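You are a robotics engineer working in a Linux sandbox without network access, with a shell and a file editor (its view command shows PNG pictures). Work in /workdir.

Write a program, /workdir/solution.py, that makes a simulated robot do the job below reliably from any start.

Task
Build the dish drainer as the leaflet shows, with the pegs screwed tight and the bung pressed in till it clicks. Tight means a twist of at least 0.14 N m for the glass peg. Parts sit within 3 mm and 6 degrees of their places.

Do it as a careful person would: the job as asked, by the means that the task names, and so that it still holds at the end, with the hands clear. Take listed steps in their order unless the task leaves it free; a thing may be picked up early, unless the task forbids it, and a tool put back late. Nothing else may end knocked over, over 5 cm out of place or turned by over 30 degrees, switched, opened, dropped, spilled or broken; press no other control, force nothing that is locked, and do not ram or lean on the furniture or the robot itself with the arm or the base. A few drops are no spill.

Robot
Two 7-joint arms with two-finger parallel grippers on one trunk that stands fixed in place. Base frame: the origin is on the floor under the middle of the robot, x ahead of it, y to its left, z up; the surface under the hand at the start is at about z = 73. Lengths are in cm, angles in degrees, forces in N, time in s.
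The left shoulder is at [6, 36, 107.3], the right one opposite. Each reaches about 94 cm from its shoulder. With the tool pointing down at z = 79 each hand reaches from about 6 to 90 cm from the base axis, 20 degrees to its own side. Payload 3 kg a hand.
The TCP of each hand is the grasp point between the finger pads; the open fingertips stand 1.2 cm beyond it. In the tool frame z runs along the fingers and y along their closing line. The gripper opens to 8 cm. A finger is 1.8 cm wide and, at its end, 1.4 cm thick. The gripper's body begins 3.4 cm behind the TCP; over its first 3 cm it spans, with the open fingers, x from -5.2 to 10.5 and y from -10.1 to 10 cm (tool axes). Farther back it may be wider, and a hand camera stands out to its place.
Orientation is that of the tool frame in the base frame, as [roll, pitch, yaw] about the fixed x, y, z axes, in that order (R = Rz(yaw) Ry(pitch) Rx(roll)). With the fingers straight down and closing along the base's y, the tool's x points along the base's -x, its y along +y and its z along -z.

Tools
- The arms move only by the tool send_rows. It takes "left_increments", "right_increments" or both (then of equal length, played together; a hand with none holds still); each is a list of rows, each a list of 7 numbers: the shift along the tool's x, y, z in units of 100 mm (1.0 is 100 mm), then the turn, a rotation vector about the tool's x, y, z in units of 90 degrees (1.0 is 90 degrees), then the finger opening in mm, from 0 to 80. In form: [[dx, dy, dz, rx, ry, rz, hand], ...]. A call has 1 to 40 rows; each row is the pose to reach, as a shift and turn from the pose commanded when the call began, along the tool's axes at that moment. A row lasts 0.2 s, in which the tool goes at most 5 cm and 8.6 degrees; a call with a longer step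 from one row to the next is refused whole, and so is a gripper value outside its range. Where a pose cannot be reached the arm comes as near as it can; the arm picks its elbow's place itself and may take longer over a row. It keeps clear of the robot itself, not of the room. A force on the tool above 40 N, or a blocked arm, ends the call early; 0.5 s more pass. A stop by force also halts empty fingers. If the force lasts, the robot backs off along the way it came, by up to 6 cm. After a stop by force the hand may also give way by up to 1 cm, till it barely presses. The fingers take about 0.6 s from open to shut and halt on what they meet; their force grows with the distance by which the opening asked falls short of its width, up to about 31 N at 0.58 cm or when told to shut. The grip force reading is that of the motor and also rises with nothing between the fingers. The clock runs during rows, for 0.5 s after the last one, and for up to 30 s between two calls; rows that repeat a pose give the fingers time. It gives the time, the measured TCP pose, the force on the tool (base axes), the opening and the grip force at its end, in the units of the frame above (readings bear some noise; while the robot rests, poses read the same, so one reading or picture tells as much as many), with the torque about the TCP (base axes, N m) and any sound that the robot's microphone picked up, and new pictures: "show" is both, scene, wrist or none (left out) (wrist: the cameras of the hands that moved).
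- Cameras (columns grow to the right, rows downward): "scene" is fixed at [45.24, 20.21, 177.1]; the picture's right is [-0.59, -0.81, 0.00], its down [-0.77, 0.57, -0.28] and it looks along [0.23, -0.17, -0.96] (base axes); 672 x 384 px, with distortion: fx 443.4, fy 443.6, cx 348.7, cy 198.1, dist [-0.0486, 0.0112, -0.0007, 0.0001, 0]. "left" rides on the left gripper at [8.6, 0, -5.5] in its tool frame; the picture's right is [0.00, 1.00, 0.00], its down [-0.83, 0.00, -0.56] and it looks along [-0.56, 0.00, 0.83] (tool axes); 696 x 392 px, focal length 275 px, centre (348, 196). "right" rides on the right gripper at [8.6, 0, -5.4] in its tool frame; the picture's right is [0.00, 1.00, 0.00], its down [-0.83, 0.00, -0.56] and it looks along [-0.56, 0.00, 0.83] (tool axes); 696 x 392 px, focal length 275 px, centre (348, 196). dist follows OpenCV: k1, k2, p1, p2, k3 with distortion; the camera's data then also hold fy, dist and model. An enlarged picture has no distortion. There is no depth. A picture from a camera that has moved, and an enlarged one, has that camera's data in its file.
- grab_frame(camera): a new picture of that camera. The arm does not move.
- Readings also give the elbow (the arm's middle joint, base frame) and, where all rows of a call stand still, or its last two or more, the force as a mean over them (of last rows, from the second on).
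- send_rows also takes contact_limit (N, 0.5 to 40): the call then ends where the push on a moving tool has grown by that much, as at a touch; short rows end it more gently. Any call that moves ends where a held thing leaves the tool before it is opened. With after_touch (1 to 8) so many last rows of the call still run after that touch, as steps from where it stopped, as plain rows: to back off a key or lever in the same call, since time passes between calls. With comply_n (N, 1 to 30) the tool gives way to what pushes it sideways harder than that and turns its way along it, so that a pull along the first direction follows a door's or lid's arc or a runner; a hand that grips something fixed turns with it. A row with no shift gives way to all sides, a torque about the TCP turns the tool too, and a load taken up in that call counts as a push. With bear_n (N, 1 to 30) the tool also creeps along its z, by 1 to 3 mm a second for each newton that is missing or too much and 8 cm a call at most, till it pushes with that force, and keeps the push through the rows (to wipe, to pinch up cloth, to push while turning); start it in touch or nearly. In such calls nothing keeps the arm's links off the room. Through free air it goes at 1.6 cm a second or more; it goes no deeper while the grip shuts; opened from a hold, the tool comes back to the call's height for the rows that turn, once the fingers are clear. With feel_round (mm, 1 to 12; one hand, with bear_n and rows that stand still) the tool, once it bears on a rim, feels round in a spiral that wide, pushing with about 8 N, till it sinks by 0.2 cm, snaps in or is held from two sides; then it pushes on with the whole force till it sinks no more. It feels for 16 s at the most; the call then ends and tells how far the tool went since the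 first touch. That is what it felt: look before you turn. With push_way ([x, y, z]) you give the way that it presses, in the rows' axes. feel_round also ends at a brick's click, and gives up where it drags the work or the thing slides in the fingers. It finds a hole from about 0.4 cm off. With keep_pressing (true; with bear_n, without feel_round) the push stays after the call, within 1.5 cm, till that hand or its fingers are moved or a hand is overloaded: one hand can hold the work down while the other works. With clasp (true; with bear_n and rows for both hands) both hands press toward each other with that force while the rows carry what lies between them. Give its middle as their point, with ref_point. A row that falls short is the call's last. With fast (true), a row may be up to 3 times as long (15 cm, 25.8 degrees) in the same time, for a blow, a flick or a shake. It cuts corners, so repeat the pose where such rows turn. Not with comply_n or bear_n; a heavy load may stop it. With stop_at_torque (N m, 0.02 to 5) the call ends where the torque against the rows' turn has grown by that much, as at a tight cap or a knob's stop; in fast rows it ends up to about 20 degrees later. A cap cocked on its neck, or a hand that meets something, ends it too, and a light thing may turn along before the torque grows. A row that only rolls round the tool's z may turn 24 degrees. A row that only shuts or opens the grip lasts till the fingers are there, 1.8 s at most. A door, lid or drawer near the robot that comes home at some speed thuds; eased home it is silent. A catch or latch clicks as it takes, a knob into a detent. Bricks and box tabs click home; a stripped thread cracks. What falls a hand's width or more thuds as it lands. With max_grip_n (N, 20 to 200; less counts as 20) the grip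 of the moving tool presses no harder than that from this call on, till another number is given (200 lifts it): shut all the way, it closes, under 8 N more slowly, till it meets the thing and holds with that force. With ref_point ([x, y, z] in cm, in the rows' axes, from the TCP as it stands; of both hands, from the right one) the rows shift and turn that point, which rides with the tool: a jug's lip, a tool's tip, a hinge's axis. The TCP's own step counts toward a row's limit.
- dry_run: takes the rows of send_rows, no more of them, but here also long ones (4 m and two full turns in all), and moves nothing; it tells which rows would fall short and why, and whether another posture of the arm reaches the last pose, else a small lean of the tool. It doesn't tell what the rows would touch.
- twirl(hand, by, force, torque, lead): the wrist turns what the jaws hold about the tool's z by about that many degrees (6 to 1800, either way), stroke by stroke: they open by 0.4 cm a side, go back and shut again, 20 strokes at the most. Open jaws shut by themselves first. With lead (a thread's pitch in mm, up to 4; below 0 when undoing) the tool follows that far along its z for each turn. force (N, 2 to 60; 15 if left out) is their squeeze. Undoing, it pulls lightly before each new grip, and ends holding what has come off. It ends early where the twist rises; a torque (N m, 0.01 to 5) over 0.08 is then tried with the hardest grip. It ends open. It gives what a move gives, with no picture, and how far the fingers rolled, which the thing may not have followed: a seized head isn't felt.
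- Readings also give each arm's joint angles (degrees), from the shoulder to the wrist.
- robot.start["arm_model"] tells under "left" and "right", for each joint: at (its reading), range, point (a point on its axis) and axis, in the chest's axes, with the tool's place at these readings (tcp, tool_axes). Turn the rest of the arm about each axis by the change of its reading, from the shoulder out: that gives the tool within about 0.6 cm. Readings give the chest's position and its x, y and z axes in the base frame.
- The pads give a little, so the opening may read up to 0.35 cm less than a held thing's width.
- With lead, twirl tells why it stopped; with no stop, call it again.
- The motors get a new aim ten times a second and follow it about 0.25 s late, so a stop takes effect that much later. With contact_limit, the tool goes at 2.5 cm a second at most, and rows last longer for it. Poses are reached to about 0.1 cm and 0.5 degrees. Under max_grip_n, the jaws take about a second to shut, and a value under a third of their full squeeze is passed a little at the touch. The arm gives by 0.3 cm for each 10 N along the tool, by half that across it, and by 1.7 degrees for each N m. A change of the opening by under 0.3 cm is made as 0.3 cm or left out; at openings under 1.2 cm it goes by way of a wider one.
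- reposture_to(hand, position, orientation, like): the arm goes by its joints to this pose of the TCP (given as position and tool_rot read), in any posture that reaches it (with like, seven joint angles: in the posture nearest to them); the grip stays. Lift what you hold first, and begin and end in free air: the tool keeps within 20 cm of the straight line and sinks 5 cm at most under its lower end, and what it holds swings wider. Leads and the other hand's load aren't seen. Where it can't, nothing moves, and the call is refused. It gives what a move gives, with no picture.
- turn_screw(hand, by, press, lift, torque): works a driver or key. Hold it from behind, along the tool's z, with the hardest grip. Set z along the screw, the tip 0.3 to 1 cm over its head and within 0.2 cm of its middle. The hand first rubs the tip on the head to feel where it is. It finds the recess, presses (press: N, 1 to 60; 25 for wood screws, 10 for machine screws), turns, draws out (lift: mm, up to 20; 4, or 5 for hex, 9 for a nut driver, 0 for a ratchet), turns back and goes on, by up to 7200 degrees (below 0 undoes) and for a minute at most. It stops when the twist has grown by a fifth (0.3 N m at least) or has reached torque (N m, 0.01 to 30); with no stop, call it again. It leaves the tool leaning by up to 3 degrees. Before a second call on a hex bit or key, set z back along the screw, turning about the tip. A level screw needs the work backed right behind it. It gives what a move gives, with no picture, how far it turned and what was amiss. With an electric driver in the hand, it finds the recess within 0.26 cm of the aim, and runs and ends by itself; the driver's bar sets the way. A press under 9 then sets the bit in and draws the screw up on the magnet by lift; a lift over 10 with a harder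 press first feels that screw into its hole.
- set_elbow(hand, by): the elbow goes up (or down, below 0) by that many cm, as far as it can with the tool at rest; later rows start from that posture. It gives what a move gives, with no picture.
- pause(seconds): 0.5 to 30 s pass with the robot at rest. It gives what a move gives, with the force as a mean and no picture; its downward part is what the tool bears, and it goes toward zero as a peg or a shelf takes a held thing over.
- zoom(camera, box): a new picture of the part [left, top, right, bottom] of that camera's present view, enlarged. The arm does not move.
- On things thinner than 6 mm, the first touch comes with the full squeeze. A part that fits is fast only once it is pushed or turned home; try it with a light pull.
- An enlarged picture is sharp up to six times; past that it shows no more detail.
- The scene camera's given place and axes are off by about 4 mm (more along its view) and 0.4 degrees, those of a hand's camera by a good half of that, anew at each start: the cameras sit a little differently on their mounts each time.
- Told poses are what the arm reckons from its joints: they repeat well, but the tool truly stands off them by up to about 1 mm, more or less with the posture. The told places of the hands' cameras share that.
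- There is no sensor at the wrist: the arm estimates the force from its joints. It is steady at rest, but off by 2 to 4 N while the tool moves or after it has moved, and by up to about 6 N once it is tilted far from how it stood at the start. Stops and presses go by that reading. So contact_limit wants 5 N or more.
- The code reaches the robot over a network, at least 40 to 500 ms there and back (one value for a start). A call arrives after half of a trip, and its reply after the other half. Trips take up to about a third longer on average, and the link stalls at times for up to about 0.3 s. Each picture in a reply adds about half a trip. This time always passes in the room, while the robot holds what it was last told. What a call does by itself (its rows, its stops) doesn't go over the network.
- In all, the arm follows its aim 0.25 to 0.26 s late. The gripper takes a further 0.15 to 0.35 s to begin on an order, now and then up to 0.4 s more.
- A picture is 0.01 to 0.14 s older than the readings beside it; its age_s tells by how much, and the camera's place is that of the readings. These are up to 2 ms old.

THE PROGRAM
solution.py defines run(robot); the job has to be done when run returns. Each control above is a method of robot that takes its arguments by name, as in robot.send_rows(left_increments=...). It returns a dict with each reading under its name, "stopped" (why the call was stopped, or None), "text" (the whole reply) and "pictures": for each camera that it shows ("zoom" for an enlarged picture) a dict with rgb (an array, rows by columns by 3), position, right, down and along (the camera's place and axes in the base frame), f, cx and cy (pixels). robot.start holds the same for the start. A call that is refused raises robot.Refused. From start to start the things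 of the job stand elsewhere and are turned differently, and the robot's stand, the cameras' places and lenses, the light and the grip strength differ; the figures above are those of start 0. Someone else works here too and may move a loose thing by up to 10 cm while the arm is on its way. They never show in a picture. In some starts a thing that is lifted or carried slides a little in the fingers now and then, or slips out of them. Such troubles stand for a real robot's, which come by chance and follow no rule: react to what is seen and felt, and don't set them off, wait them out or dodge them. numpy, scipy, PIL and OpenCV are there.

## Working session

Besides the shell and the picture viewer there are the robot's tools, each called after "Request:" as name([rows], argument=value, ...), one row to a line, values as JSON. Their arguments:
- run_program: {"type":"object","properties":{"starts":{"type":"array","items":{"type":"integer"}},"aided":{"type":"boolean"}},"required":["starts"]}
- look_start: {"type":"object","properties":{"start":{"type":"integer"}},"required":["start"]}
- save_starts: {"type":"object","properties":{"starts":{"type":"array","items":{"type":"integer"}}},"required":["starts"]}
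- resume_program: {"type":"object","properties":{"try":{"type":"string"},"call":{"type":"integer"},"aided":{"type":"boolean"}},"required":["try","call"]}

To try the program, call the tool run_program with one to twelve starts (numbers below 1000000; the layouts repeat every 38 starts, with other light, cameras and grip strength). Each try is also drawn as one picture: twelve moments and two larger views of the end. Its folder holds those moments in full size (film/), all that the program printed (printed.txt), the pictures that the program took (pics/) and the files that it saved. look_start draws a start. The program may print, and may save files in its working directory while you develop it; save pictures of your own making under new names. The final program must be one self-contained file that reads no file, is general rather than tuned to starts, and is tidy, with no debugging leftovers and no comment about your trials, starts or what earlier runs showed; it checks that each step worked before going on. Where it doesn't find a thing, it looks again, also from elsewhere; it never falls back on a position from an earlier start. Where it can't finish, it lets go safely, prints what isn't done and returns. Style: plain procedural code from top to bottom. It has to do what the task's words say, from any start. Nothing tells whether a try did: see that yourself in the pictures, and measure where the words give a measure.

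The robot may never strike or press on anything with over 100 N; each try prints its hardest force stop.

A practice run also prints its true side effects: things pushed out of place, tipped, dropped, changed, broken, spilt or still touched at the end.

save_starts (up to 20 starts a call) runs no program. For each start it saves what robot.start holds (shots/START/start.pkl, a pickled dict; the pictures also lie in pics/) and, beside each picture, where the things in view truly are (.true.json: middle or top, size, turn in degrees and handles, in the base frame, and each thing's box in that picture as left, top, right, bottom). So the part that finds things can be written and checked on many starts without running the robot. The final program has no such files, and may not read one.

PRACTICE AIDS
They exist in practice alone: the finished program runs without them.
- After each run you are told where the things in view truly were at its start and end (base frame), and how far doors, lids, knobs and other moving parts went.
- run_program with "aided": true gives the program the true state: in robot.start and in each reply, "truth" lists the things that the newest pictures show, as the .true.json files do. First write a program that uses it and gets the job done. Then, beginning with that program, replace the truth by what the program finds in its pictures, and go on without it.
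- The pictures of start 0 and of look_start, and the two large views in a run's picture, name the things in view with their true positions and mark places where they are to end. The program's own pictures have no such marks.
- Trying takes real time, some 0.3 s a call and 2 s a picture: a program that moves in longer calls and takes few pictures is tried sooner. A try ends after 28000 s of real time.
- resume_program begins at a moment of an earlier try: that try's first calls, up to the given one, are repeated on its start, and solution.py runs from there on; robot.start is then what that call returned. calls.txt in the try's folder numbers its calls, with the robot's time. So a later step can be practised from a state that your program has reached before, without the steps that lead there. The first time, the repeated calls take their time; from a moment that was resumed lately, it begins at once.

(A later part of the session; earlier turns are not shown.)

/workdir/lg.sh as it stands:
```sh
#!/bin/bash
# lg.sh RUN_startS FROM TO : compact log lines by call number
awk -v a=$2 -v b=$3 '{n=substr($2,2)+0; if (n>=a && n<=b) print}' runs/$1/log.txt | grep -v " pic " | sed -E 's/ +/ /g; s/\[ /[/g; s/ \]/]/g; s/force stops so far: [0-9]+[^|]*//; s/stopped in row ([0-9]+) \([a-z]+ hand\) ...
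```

```bash
cd /workdir && ls src && wc -l src/*.py && cat build.py
```

```text
10_head.py
15_parts.py
20_vision.py
30_motion.py
35_room.py
40_look.py
45_find.py
50_plan.py
60_handle.py
70_fit.py
80_run.py
90_dbg.py
91_dev.py
   94 src/10_head.py
  131 src/15_parts.py
  261 src/20_vision.py
  156 src/30_motion.py
  114 src/35_room.py
  137 src/40_look.py
  293 src/45_find.py
  111 src/50_plan.py
  245 src/60_handle.py
  334 src/70_fit.py
   48 src/80_run.py
   18 src/90_dbg.py
    6 src/91_dev.py
 1948 total
import glob,sys
def source(final=False):
    t=''.join(open(f).read() for f in sorted(glob.glob('/workdir/src/*.py')))
    if final: t=''.join(l for l in t.splitlines(True) if not l.rstrip().endswith('# dbg')).rstrip()+'\n'
    return t
if __name__=='__main__':
    a=sys.argv[1:]; t=source('final' in a)
    for f in a:
        if f.endswith('.py'): t+='\n'+open(f).read()
    compile(t,'solution.py','exec'); open('/workdir/solution.py','w').write(t)
```

```bash
cd /workdir && ./lg.sh 021_start161 160 212 | cut -c1-220; echo ------; ./lg.sh 021_start174 135 204 | cut -c1-220
```

```text
413.2 #160 l 1 [56.44 -7.43 80.53] y-40 t0 e [0 -0.01 0.01] [-0.1 -0.1 0] F [-0.3 -0.3 1.2] w 1.73 
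414.7 #161 l 4 [56.4 -7.33 83.46] y-40 t0 e [-0.04 0.1 -0.07] [0.1 0.1 -0] F [-0.9 0.4 0.3] w 1.73 
417.8 #162 l 12 [77.52 22.4 87.73] y-15 t1 e [0.08 -0.03 0.15] [0.4 -0.4 0] F [-1.2 0 0.6] w 1.73 fast=False 
417.8 #163 in hand peg q0.91 [0.01 -0.01 0.08 0.1 0.07 0]
417.8 #163 base q1.00 [0.06 -0.04 0 0 0 -0.1] [-4.48 0.08 0.04 0 0 0.05]
417.8 #163 socket q0.85 [0.02 0.05 0 0 0 0.07]
419.3 #164 l 2 [77.52 22.35 86.45] y-15 t0 e [-0.02 -0.09 -0.01] [-0.1 0.1 -0] F [0 -0.1 1.4] w 1.73 
420.2 #165 l 1 [77.61 22.45 86.43] y-15 t0 e [0.07 0.01 -0.03] [-0.1 0.1 -0] F [0.4 0.8 1.1] w 1.73 
422.8 #166 l 8 [77.52 22.4 85.52] y-15 t0 e [-0.09 -0.05 0.26] [0 0 -0] F [-0.8 -0.5 2.] w 1.73 contact=7 TOUCH 8
422.8 #166 insert peg short -0.14 of 0.5
485.6 #167 l 0 [77.61 22.36 85.33] y134 t1 e [0 0 0] [0 0 0] F [1.7 0.3 1.2] w 2.86 twirl fingers rolled: 1110.0 | strokes: 7
551.1 #168 l 0 [77.91 22.01 85.21] y135 t0 e [0 0 0] [0 0 0] F [-0.6 0.1 0.6] w 2.83 twirl fingers rolled: 720.0 | strokes: 7
581.2 #169 l 0 [77.55 22.18 85.03] y-156 t1 e [0 0 0] [0 0 0] F [0.4 -0.2 0.8] w 0.0 twirl fingers rolled: 129.0 | strokes: 2 | stopped: the grip shut on nothing
582.5 #170 l 1 [77.55 22.18 85.03] y-156 t1 e [0 0 0] [0 0 0] F [0.4 -0.2 0.8] w 3.19 
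584.2 #171 l 5 [77.5 22.14 92.95] y-156 t1 e [-0.02 -0.02 -0.08] [0 0 0] F [0 -0.9 1.5] w 3.19 
584.2 #172 base q0.17 [0.2 0.14 0 0 0 0.18] [-4.27 0.22 0.04 0 0 0.23]
584.2 #172 in place peg q0.16 [-0.02 -0.01 0.47 0.13 -0.83 -0]
585.8 #173 l 0 [77.52 22.14 93.02] y-156 t1 e [0 0 0] [0 0 0] F [-0.3 0.4 0.4] w 3.19 set_elbow left hand out of reach, approached as far as the arm can: row 1
588.9 #174 l 12 [56.75 8.45 96.69] y0 t8 e [-0.08 0.01 -0.04] [0.1 -0.2 0] F [0.9 -0.1 -0.2] w 3.19 fast=True 
588.9 #175 find base q0.83 [73.01 9.1 74.09 0 0 -3.49]
591.8 #176 l 7 [78.37 27.65 96.56] y-80 t0 e [0.04 0.05 -0.06] [-0.3 0.1 -0] F [0.2 -1.2 1.7] w 7.99 fast=True 
594.2 #178 l 7 [74.26 22.34 96.64] y0 t0 e [0.08 -0.08 0.02] [0.1 0.1 0.1] F [0 -1.3 0.7] w 7.99 fast=True 
596.5 #180 l 7 [78.52 17.43 96.53] y80 t0 e [-0.04 -0.01 -0.09] [0 0.1 0.1] F [0.7 0.4 0.8] w 7.99 fast=True 
596.5 #181 in place peg q0.69 [0.03 0.02 -0.47 -0.29 0.14 -0.01]
596.5 #181 in place peg q0.78 [0 -0.03 -0.34 0.11 -0.21 0.01]
596.5 #181 in place peg q0.73 [0.04 -0.01 -0.41 0.32 0.81 -0]
599.2 #182 l 7 [79.35 22.6 93.23] y-4 t0 e [0.01 0.06 0.04] [-0.1 -0.3 -0.1] F [1.3 -0.5 -0.4] w 3.19 fast=True 
599.2 #183 take peg left q0.81 [-0.03 -0.05 -0.01 -0.03 0.06 2.47] [79.3 22.5 77.68]
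600.6 #184 l 2 [79.38 22.53 88.27] y-1 t0 e [0.07 0.03 0.09] [0.2 0 -0.1] F [0 0 2.1] w 3.19 
602.7 #185 l 7 [79.25 22.46 85.11] y-1 t0 e [-0.06 -0.04 -0.07] [0.2 0 -0.1] F [0.6 -0.4 0.9] w 3.19 contact=8 
604.0 #186 l 1 [79.25 22.47 85.1] y-1 t0 e [0 0.01 -0.01] [0.1 0.1 -0] F [1. 0.2 0.7] w 1.73 
604.9 #187 l 1 [79.25 22.47 85.1] y-1 t0 e [0 0 0] [0 0 -0] F [0.9 0.1 0.7] w 1.73 
624.0 #188 l 0 [79.76 22.42 84.96] y-70 t0 e [0 0 0] [0 0 0] F [-0.2 -0.9 1.2] w 0.0 twirl fingers rolled: 108.0 | strokes: 2 | stopped: the grip shut on nothing
625.3 #189 l 1 [79.76 22.42 84.96] y-70 t0 e [0 0 0] [0 0 0] F [-0.2 -0.9 1.2] w 3.19 
626.8 #190 l 4 [79.75 22.45 92.85] y-70 t0 e [-0.02 0.04 -0.11] [0 0 0] F [-0.2 -0.5 0.5] w 3.19 
628.7 #191 l 6 [57.74 8.91 96.91] y0 t8 e [-0.07 -0.05 0.15] [0 -0.2 0.1] F [-0.5 -0.8 0.6] w 3.19 fast=True 
628.7 #192 find base q0.88 [72.52 7.07 74.1 0 0 -4.9]
631.4 #193 l 5 [79.3 20.36 93.06] y-5 t0 e [0.12 0.01 -0.14] [-0.1 0.2 -0.2] F [-0.5 -1. 0.4] w 3.19 fast=True 
631.4 #194 take peg left q0.81 [-0.04 -0.06 -0.01 -0.09 -0.02 3.12] [79.12 20.31 77.68]
632.8 #195 l 2 [79.11 20.32 88.15] y-2 t0 e [-0.01 0 -0.03] [0 0.2 -0] F [-1.1 0.2 1.8] w 3.19 
634.7 #196 l 6 [79.13 20.3 85.22] y-2 t0 e [0.01 -0.02 0.04] [0.1 -0.4 -0.1] F [-0.5 0 0.7] w 3.19 contact=8 
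636.0 #197 l 1 [79.13 20.3 85.21] y-2 t0 e [0 0 -0.01] [0 0 0] F [-0.6 -0.2 0.7] w 1.7 
636.9 #198 l 1 [79.13 20.3 85.21] y-2 t0 e [0 0 0] [0 0 0] F [-0.4 -0.2 0.6] w 1.7 
673.2 #199 l 0 [79.41 20.28 85.22] y-105 t0 e [0 0 0] [0 0 0] F [0.1 -0.1 1.3] w 2.83 twirl fingers rolled: 276.0 | strokes: 5 | stopped: the twist at the wrist rose to the torque asked for
674.6 #200 l 1 [79.41 20.28 85.22] y-105 t0 e [0 0 0] [0 0 0] F [0 0 1.3] w 3.24 
676.3 #201 l 5 [79.37 20.28 93.17] y-105 t0 e [-0.03 0.01 -0.05] [0 0.1 0] F [-0.2 -1.2 0.9] w 3.24 
676.3 #201 STEP 3 peg
676.3 #201 CHECKPOINT s3 call 201
676.3 #201 leg peg right 4.1 True [71.78 -24.95 81.54 0 0 0 6.87] [66.46 0.77 85.6 0 0 0 25.1]
679.9 #202 l 8 [53.08 56.5 103.07] y-0 t0 e [0.08 0 0.05] [0.1 -0.1 0] F [-0.8 0.4 0.5] w 3.24 fast=True 
681.7 #203 r 5 [71.69 -24.93 89.48] y7 t0 e [-0.09 0.02 -0.06] [-0.1 -0.1 0] F [-0.2 0.2 -0.5] w 3.17 fast=True 
681.7 #204 take peg right q0.90 [-0.1 0.05 -0.01 0.03 0.11 0.29] [71.69 -25.03 74.03]
683.2 #205 r 2 [71.73 -24.93 84.63] y7 t0 e [0.02 0.08 0.1] [0.1 0.2 0] F [0.6 -0.1 -0.9] w 3.17 
685.3 #206 r 7 [71.68 -25.09 81.47] y7 t0 e [-0.02 -0.08 -0.06] [-0.2 -0.1 0] F [0 0.3 1.4] w 3.17 contact=8 
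686.7 #207 r 1 [71.68 -25.09 81.48] y7 t0 e [0 0 0.01] [0 -0.1 -0] F [0.1 0.2 1.4] w 1.78 
688.2 #208 r 4 [71.77 -25.07 84.47] y7 t0 e [0.09 0.02 -0.01] [0.1 0 0] F [0.5 -0.3 -2.5] w 1.78 
690.9 #209 r 9 [66.41 0.76 87.6] y25 t0 e [-0.02 0.01 0.06] [0.2 0.1 -0] F [0.7 -1. -1.7] w 1.78 fast=False 
690.9 #210 in hand peg q0.81 [-0.01 0.01 0.11 -0.11 0.03 -0]
690.9 #210 base q0.99 [0 -0.27 -0.02 0 0 -0.58] [-4.01 -1.69 0.07 0 0 -5.49]
690.9 #210 socket q0.77 [-0.03 -0.1 0 0 0 0.01]
692.5 #211 r 2 [66.33 0.4 86.37] y25 t0 e [0.03 -0.04 -0.06] [0 -0.1 -0] F [0.3 -0.2 0.1] w 1.78 
694.8 #212 r 8 [66.29 0.42 85.47] y25 t0 e [-0.04 0.02 0.24] [-0.1 0 0.1] F [-1.1 -1.4 3.7] w 1.75 contact=7 
694.8 #212 insert peg short -0.16 of 0.5
------
474.1 #135 r 2 [67.53 -24.91 84.53] y16 t0 e [-0.04 0.03 -0.02] [0 -0.1 0.1] F [-0.6 -2.1 1.1] w 3.23 
476.1 #136 r 6 [67.6 -24.91 81.57] y16 t0 e [0.04 0.03 0.02] [0 -0.2 0.1] F [0 -0.9 0.3] w 3.23 contact=8 
477.5 #137 r 1 [67.59 -24.91 81.57] y16 t0 e [-0.01 0 0] [0 0 0] F [-0.1 -0.8 0.4] w 1.75 
479.1 #138 r 4 [67.54 -24.92 84.6] y16 t0 e [-0.05 -0.01 0.03] [0 0 -0] F [1.4 -0.2 -0.5] w 1.75 
481.8 #139 r 10 [61.32 1.65 87.63] y30 t0 e [0.08 -0.04 0.07] [0.3 0.1 0] F [0 -0.3 1.] w 1.75 fast=False 
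481.8 #140 in hand peg q0.81 [0.02 -0.01 0.11 -0.03 0 0.02]
481.8 #140 slid? q0.84 [-0.06 -0.01 0.16 0 0.18 0.01]
481.8 #140 slid? q0.84 [-0.08 -0.01 0.17 0.01 0.21 0.01]
481.8 #140 base q1.00 [-0.11 0.02 0.04 0 0 -0.13] [0.04 -0.03 0.06 0 0 0.14]
481.8 #140 socket q0.76 [0.02 0.02 0 0 0 -0.02]
483.8 #141 r 2 [61.17 1.78 86.48] y30 t0 e [0.02 0.02 -0.03] [-0.5 0.1 0.2] F [1.2 -0.4 1.] w 1.75 
485.9 #142 r 8 [61.15 1.73 85.9] y30 t0 e [-0.02 -0.05 0.59] [-0.1 0.1 -0] F [-1.1 -0.9 1.5] w 1.75 contact=7 TOUCH 7
485.9 #142 insert peg short 0.19 of 0.5
548.5 #143 r 0 [61.1 1.65 85.78] y-90 t0 e [0 0 0] [0 0 0] F [0.8 -1.3 1.1] w 2.89 twirl fingers rolled: 1020.0 | strokes: 7
609.5 #144 r 0 [61.04 1.64 85.54] y-7 t0 e [0 0 0] [0 0 0] F [0.9 -0.7 0.5] w 2.85 twirl fingers rolled: 636.0 | strokes: 6
675.5 #145 r 0 [61.08 1.53 85.43] y-87 t1 e [0 0 0] [0 0 0] F [0.8 -1.2 0.8] w 2.89 twirl fingers rolled: 980.0 | strokes: 6
753.2 #146 r 0 [60.84 1.95 85.07] y14 t0 e [0 0 0] [0 0 0] F [0.1 0.2 0.9] w 0.0 twirl fingers rolled: 851.0 | strokes: 6 | stopped: the grip shut on nothing
754.5 #147 r 1 [60.84 1.95 85.07] y14 t0 e [0 0 0] [0 0 0] F [-0.1 0.4 1.] w 3.19 
756.1 #148 r 4 [60.83 1.9 93.08] y14 t0 e [0.01 -0.03 0.01] [0 0 0] F [0.6 -0.6 -1.2] w 3.19 
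756.1 #149 base q0.12 [0.03 -0.19 -0.01 0 0 0.09] [0.07 -0.22 0.05 0 0 0.22]
756.1 #149 in place peg q0.12 [0.01 -0.01 0.29 0.37 0.23 0.01]
758.1 #150 r 3 [51.81 8.54 96.83] y0 t8 e [-0.06 0.07 0.07] [0 -0.2 0] F [1. -0.3 -1.3] w 3.19 fast=True 
758.1 #151 find base q0.75 [67.95 8.23 74.1 0 0 3.13]
760.5 #152 r 5 [60.08 4.98 96.4] y-55 t1 e [0.03 0.03 -0.14] [-0.2 0.5 -0.1] F [0.9 -3.6 0] w 7.98 fast=True 
762.8 #154 r 5 [58.11 0.95 96.58] y0 t0 e [-0.01 -0.1 0.04] [0.2 -0.2 0.2] F [-0.1 -1.7 0.1] w 7.98 fast=True 
765.4 #156 r 7 [62.13 -3.54 96.52] y80 t0 e [0.03 -0.02 -0.02] [0.1 0 0.1] F [0.2 -1.7 1.3] w 7.98 fast=True 
765.4 #157 in place peg q0.69 [-0.02 0.01 -0.31 -0.27 -0.25 -0.02]
765.4 #157 in place peg q0.77 [-0.02 -0.03 -0.33 0.06 -0.21 -0.01]
765.4 #157 in place peg q0.67 [0.01 -0.01 -0.32 0.27 0.19 0]
767.7 #158 r 4 [62.86 1.24 93.25] y33 t0 e [0.03 0.1 0.05] [-0.3 -0.2 -0] F [-0.1 -1.6 -0.6] w 3.19 fast=True 
767.7 #159 take peg right q0.87 [-0.03 -0.04 -0.01 0.03 0.07 2.4] [62.83 1.09 77.7]
769.3 #160 r 2 [62.75 1.11 88.13] y36 t0 e [-0.1 0.02 -0.07] [0.3 0 -0] F [1.4 -1.4 2.2] w 3.19 
771.3 #161 r 6 [62.87 1.07 85.26] y36 t0 e [0.03 -0.02 0.06] [-0.1 0.4 -0] F [0.8 -1.4 1.7] w 3.19 contact=8 
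772.7 #162 r 1 [62.87 1.06 85.26] y36 t0 e [0 -0.01 0] [0 0 0] F [0.4 -1.4 2.1] w 1.71 
773.6 #163 r 1 [62.87 1.06 85.26] y36 t0 e [0 0 0] [0 0 0] F [0.5 -1.6 2.2] w 1.71 
804.7 #164 r 0 [62.66 1.2 85.02] y17 t0 e [0 0 0] [0 0 0] F [0.7 -1.8 1.1] w 0.0 twirl fingers rolled: 236.0 | strokes: 3 | stopped: the grip shut on nothing
806.3 #165 r 1 [62.66 1.19 85.02] y17 t0 e [0 -0.01 0] [0 0 0] F [0.9 -1.9 1.1] w 3.19 
808.2 #166 r 5 [62.61 1.18 93.16] y17 t0 e [-0.05 -0.03 0.14] [0 -0.1 0] F [0.8 -0.4 0.4] w 3.19 
809.6 #167 r 3 [53.24 8.21 96.7] y0 t8 e [-0.02 0.04 -0.08] [0 0 0.1] F [0.7 -1.1 -1.] w 3.19 fast=True 
809.6 #168 find base q0.84 [69.53 7.86 74.1 0 0 5.22]
812.4 #169 r 4 [64.77 0.51 93.14] y35 t0 e [0.1 -0.08 -0.06] [0.1 0.2 0.1] F [0.3 -0.3 0.8] w 3.19 fast=True 
812.4 #170 take peg right q0.85 [-0.03 -0.11 -0.01 0.07 0.03 3.82] [64.71 0.48 77.69]
814.0 #171 r 2 [64.67 0.51 88.27] y39 t0 e [-0.05 0.03 0.08] [-0.3 -0.2 -0] F [-0.2 -1. 0.3] w 3.19 
816.2 #172 r 7 [64.71 0.47 85.14] y39 t0 e [-0.01 -0.01 -0.05] [0 0.2 -0.1] F [0.1 -1.4 1.4] w 3.19 contact=8 
817.6 #173 r 1 [64.73 0.47 85.18] y39 t0 e [0.02 0 0.04] [0.3 -0.2 0] F [0.7 -2. 2.3] w 1.71 
818.6 #174 r 1 [64.73 0.47 85.18] y39 t0 e [0 0 0] [-0.1 -0.1 -0] F [1. -1.7 2.4] w 1.71 
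844.9 #175 r 0 [64.71 0.56 85.27] y73 t0 e [0 0 0] [0 0 0] F [0.2 -0.1 -0.6] w 2.85 twirl fingers rolled: 145.0 | strokes: 4 | stopped: the twist at the wrist rose to the torque asked for
846.4 #176 r 1 [64.71 0.56 85.27] y73 t0 e [0 0 0] [0 0 0] F [0.2 -0.1 -0.6] w 3.27 
848.2 #177 r 5 [64.72 0.52 93.2] y73 t0 e [0.01 -0.02 -0.07] [0 0 -0] F [0.9 -1.2 0] w 3.27 
848.2 #177 STEP 4 peg
848.2 #177 CHECKPOINT s4 call 177
848.2 #177 leg peg right 8.5 False [61.77 -24.88 81.56 -1.06 7.42 0 8.13] [46.58 -7.45 80.52 -3.75 6.5 0 30]
850.9 #178 r 4 [62.63 -19.76 90.36] y21 t6 e [-0.04 -0.01 0.1] [0 -0.1 -0.1] F [-0.2 -0.3 1.1] w 3.27 fast=True 
852.2 #179 r 2 [62.24 -24.77 89.51] y8 t8 e [0.09 0.05 -0.02] [0.1 0.2 0.2] F [0.9 -1.2 0.5] w 3.27 fast=True 
852.2 #180 take peg right q0.89 [-0.02 0.06 -0.01 0.01 -0.11 0.32] [61.77 -24.94 74.05]
853.9 #181 r 2 [62.22 -24.92 84.51] y8 t8 e [0.01 -0.06 -0.01] [0 0.2 -0] F [0.5 -1.6 2.4] w 3.27 
855.8 #182 r 6 [61.83 -24.92 81.55] y8 t7 e [0.01 0 0] [-0.3 -0.3 -0.1] F [0.1 -2. 1.] w 3.27 contact=8 
857.2 #183 r 1 [61.82 -24.91 81.57] y8 t7 e [-0.01 0.01 0.02] [0.1 0 -0] F [0.2 -1.6 1.] w 1.75 
858.8 #184 r 4 [61.8 -24.93 84.49] y8 t8 e [-0.02 -0.02 -0.08] [-0.1 0.1 0] F [2. -1.1 -0.9] w 1.75 
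861.0 #185 r 7 [46.53 -7.45 83.63] y30 t7 e [-0.05 0 0.11] [0 -0.1 0.4] F [1.3 -0.7 0.5] w 1.75 fast=False 
861.0 #186 in hand peg q0.87 [0 0 0.15 -0.01 -0.04 0]
861.0 #186 slid? q0.92 [-0.09 0 0.2 0 0 0.01]
863.3 #187 r 5 [46.62 -7.44 81.26] y30 t7 e [0.02 0 -0.01] [0 0 -0.2] F [0.8 -0.8 -0.6] w 1.75 contact=8 
865.1 #188 r 5 [46.65 -7.49 80.59] y30 t7 e [0.05 -0.05 0.07] [0 0.1 -0.2] F [0.4 -1.2 0.2] w 1.75 contact=6 
866.5 #189 r 1 [46.64 -7.47 80.47] y30 t7 e [-0.01 0.02 -0.12] [0 -0.1 -0] F [0.4 -0.9 -0.5] w 3.15 
868.0 #190 r 4 [46.97 -7.28 88.55] y30 t7 e [0 0 0.1] [0 0 0] F [1.9 -1.3 -2.] w 3.15 
868.0 #190 leg peg left 4.0 True [46.54 -7.47 80.52 0 0 0 -45.] [62.8 21.1 85.6 0 0 0 -9.78]
869.8 #191 r 3 [50.55 -23.67 97.1] y12 t3 e [-0.04 -0.09 -0.13] [0.4 0 0.3] F [0.6 -0.3 -0.5] w 3.15 fast=True 
871.0 #192 r 2 [53.1 -34.33 103.15] y-0 t0 e [0.1 0.11 0.13] [-0.2 0 -0.2] F [0.9 -0.8 0.6] w 3.15 fast=True 
871.9 #193 r 1 [53. -34.42 103.] y-0 t0 e [0 0.02 -0.02] [-0.3 0.1 -0.1] F [1.8 -1.8 1.5] w 3.15 fast=True 
875.1 #194 l 11 [46.5 -7.39 88.55] y-45 t0 e [-0.04 0.08 0.03] [0.1 -0.1 0.1] F [0.9 -0.7 2.3] w 3.15 fast=True 
875.1 #195 take peg left q0.84 [0.07 0.06 -0.01 0 0.11 -2.96] [46.57 -7.39 73.01]
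876.7 #196 l 2 [46.6 -7.42 83.49] y-48 t1 e [0.01 -0.04 -0.02] [-0.1 0.4 -0] F [0.7 0.5 1.5] w 3.15 
878.7 #197 l 6 [46.61 -7.36 80.44] y-48 t0 e [0.02 0.02 -0.07] [0 -0.2 0.1] F [1.4 0.2 1.3] w 3.15 contact=8 
880.1 #198 l 1 [46.6 -7.35 80.51] y-48 t0 e [-0.01 0.01 0.07] [-0.1 -0.1 0] F [1.3 0.3 -0.1] w 1.71 
881.6 #199 l 4 [46.6 -7.36 83.53] y-48 t0 e [0 -0.01 0.02] [-0.1 -0.1 -0] F [1.7 -0.7 -0.2] w 1.71 
883.0 #200 l 0 [46.56 -7.4 83.52] y-48 t0 e [0 0 0] [0 0 0] F [2. -0.2 0.4] w 1.71 set_elbow left hand out of reach, approached as far as the arm can: row 1
886.0 #201 l 11 [62.9 21.12 87.61] y-10 t1 e [0.11 0.02 0.08] [0.5 -0.1 -0.1] F [0.6 -0.9 2.] w 1.71 fast=False 
886.0 #202 in hand peg q0.91 [0.07 0 0.23 -0.04 -0.05 0.01]
886.0 #202 base q0.95 [-0.01 -0.08 -0.04 0 0 -0.09] [3.01 -0.78 0.03 0 0 5.05]
886.0 #202 socket q0.92 [-0.01 0.07 0 0 0 -0.01]
887.7 #203 l 2 [62.81 21.06 86.48] y-10 t0 e [-0.07 -0.03 -0.04] [-0.3 0 -0] F [1.5 0.3 2.1] w 1.71 
888.7 #204 l 1 [62.91 21.12 86.56] y-10 t0 e [0.03 0.03 0.04] [-0.3 0 -0] F [0.4 0.3 1.8] w 1.71 
```

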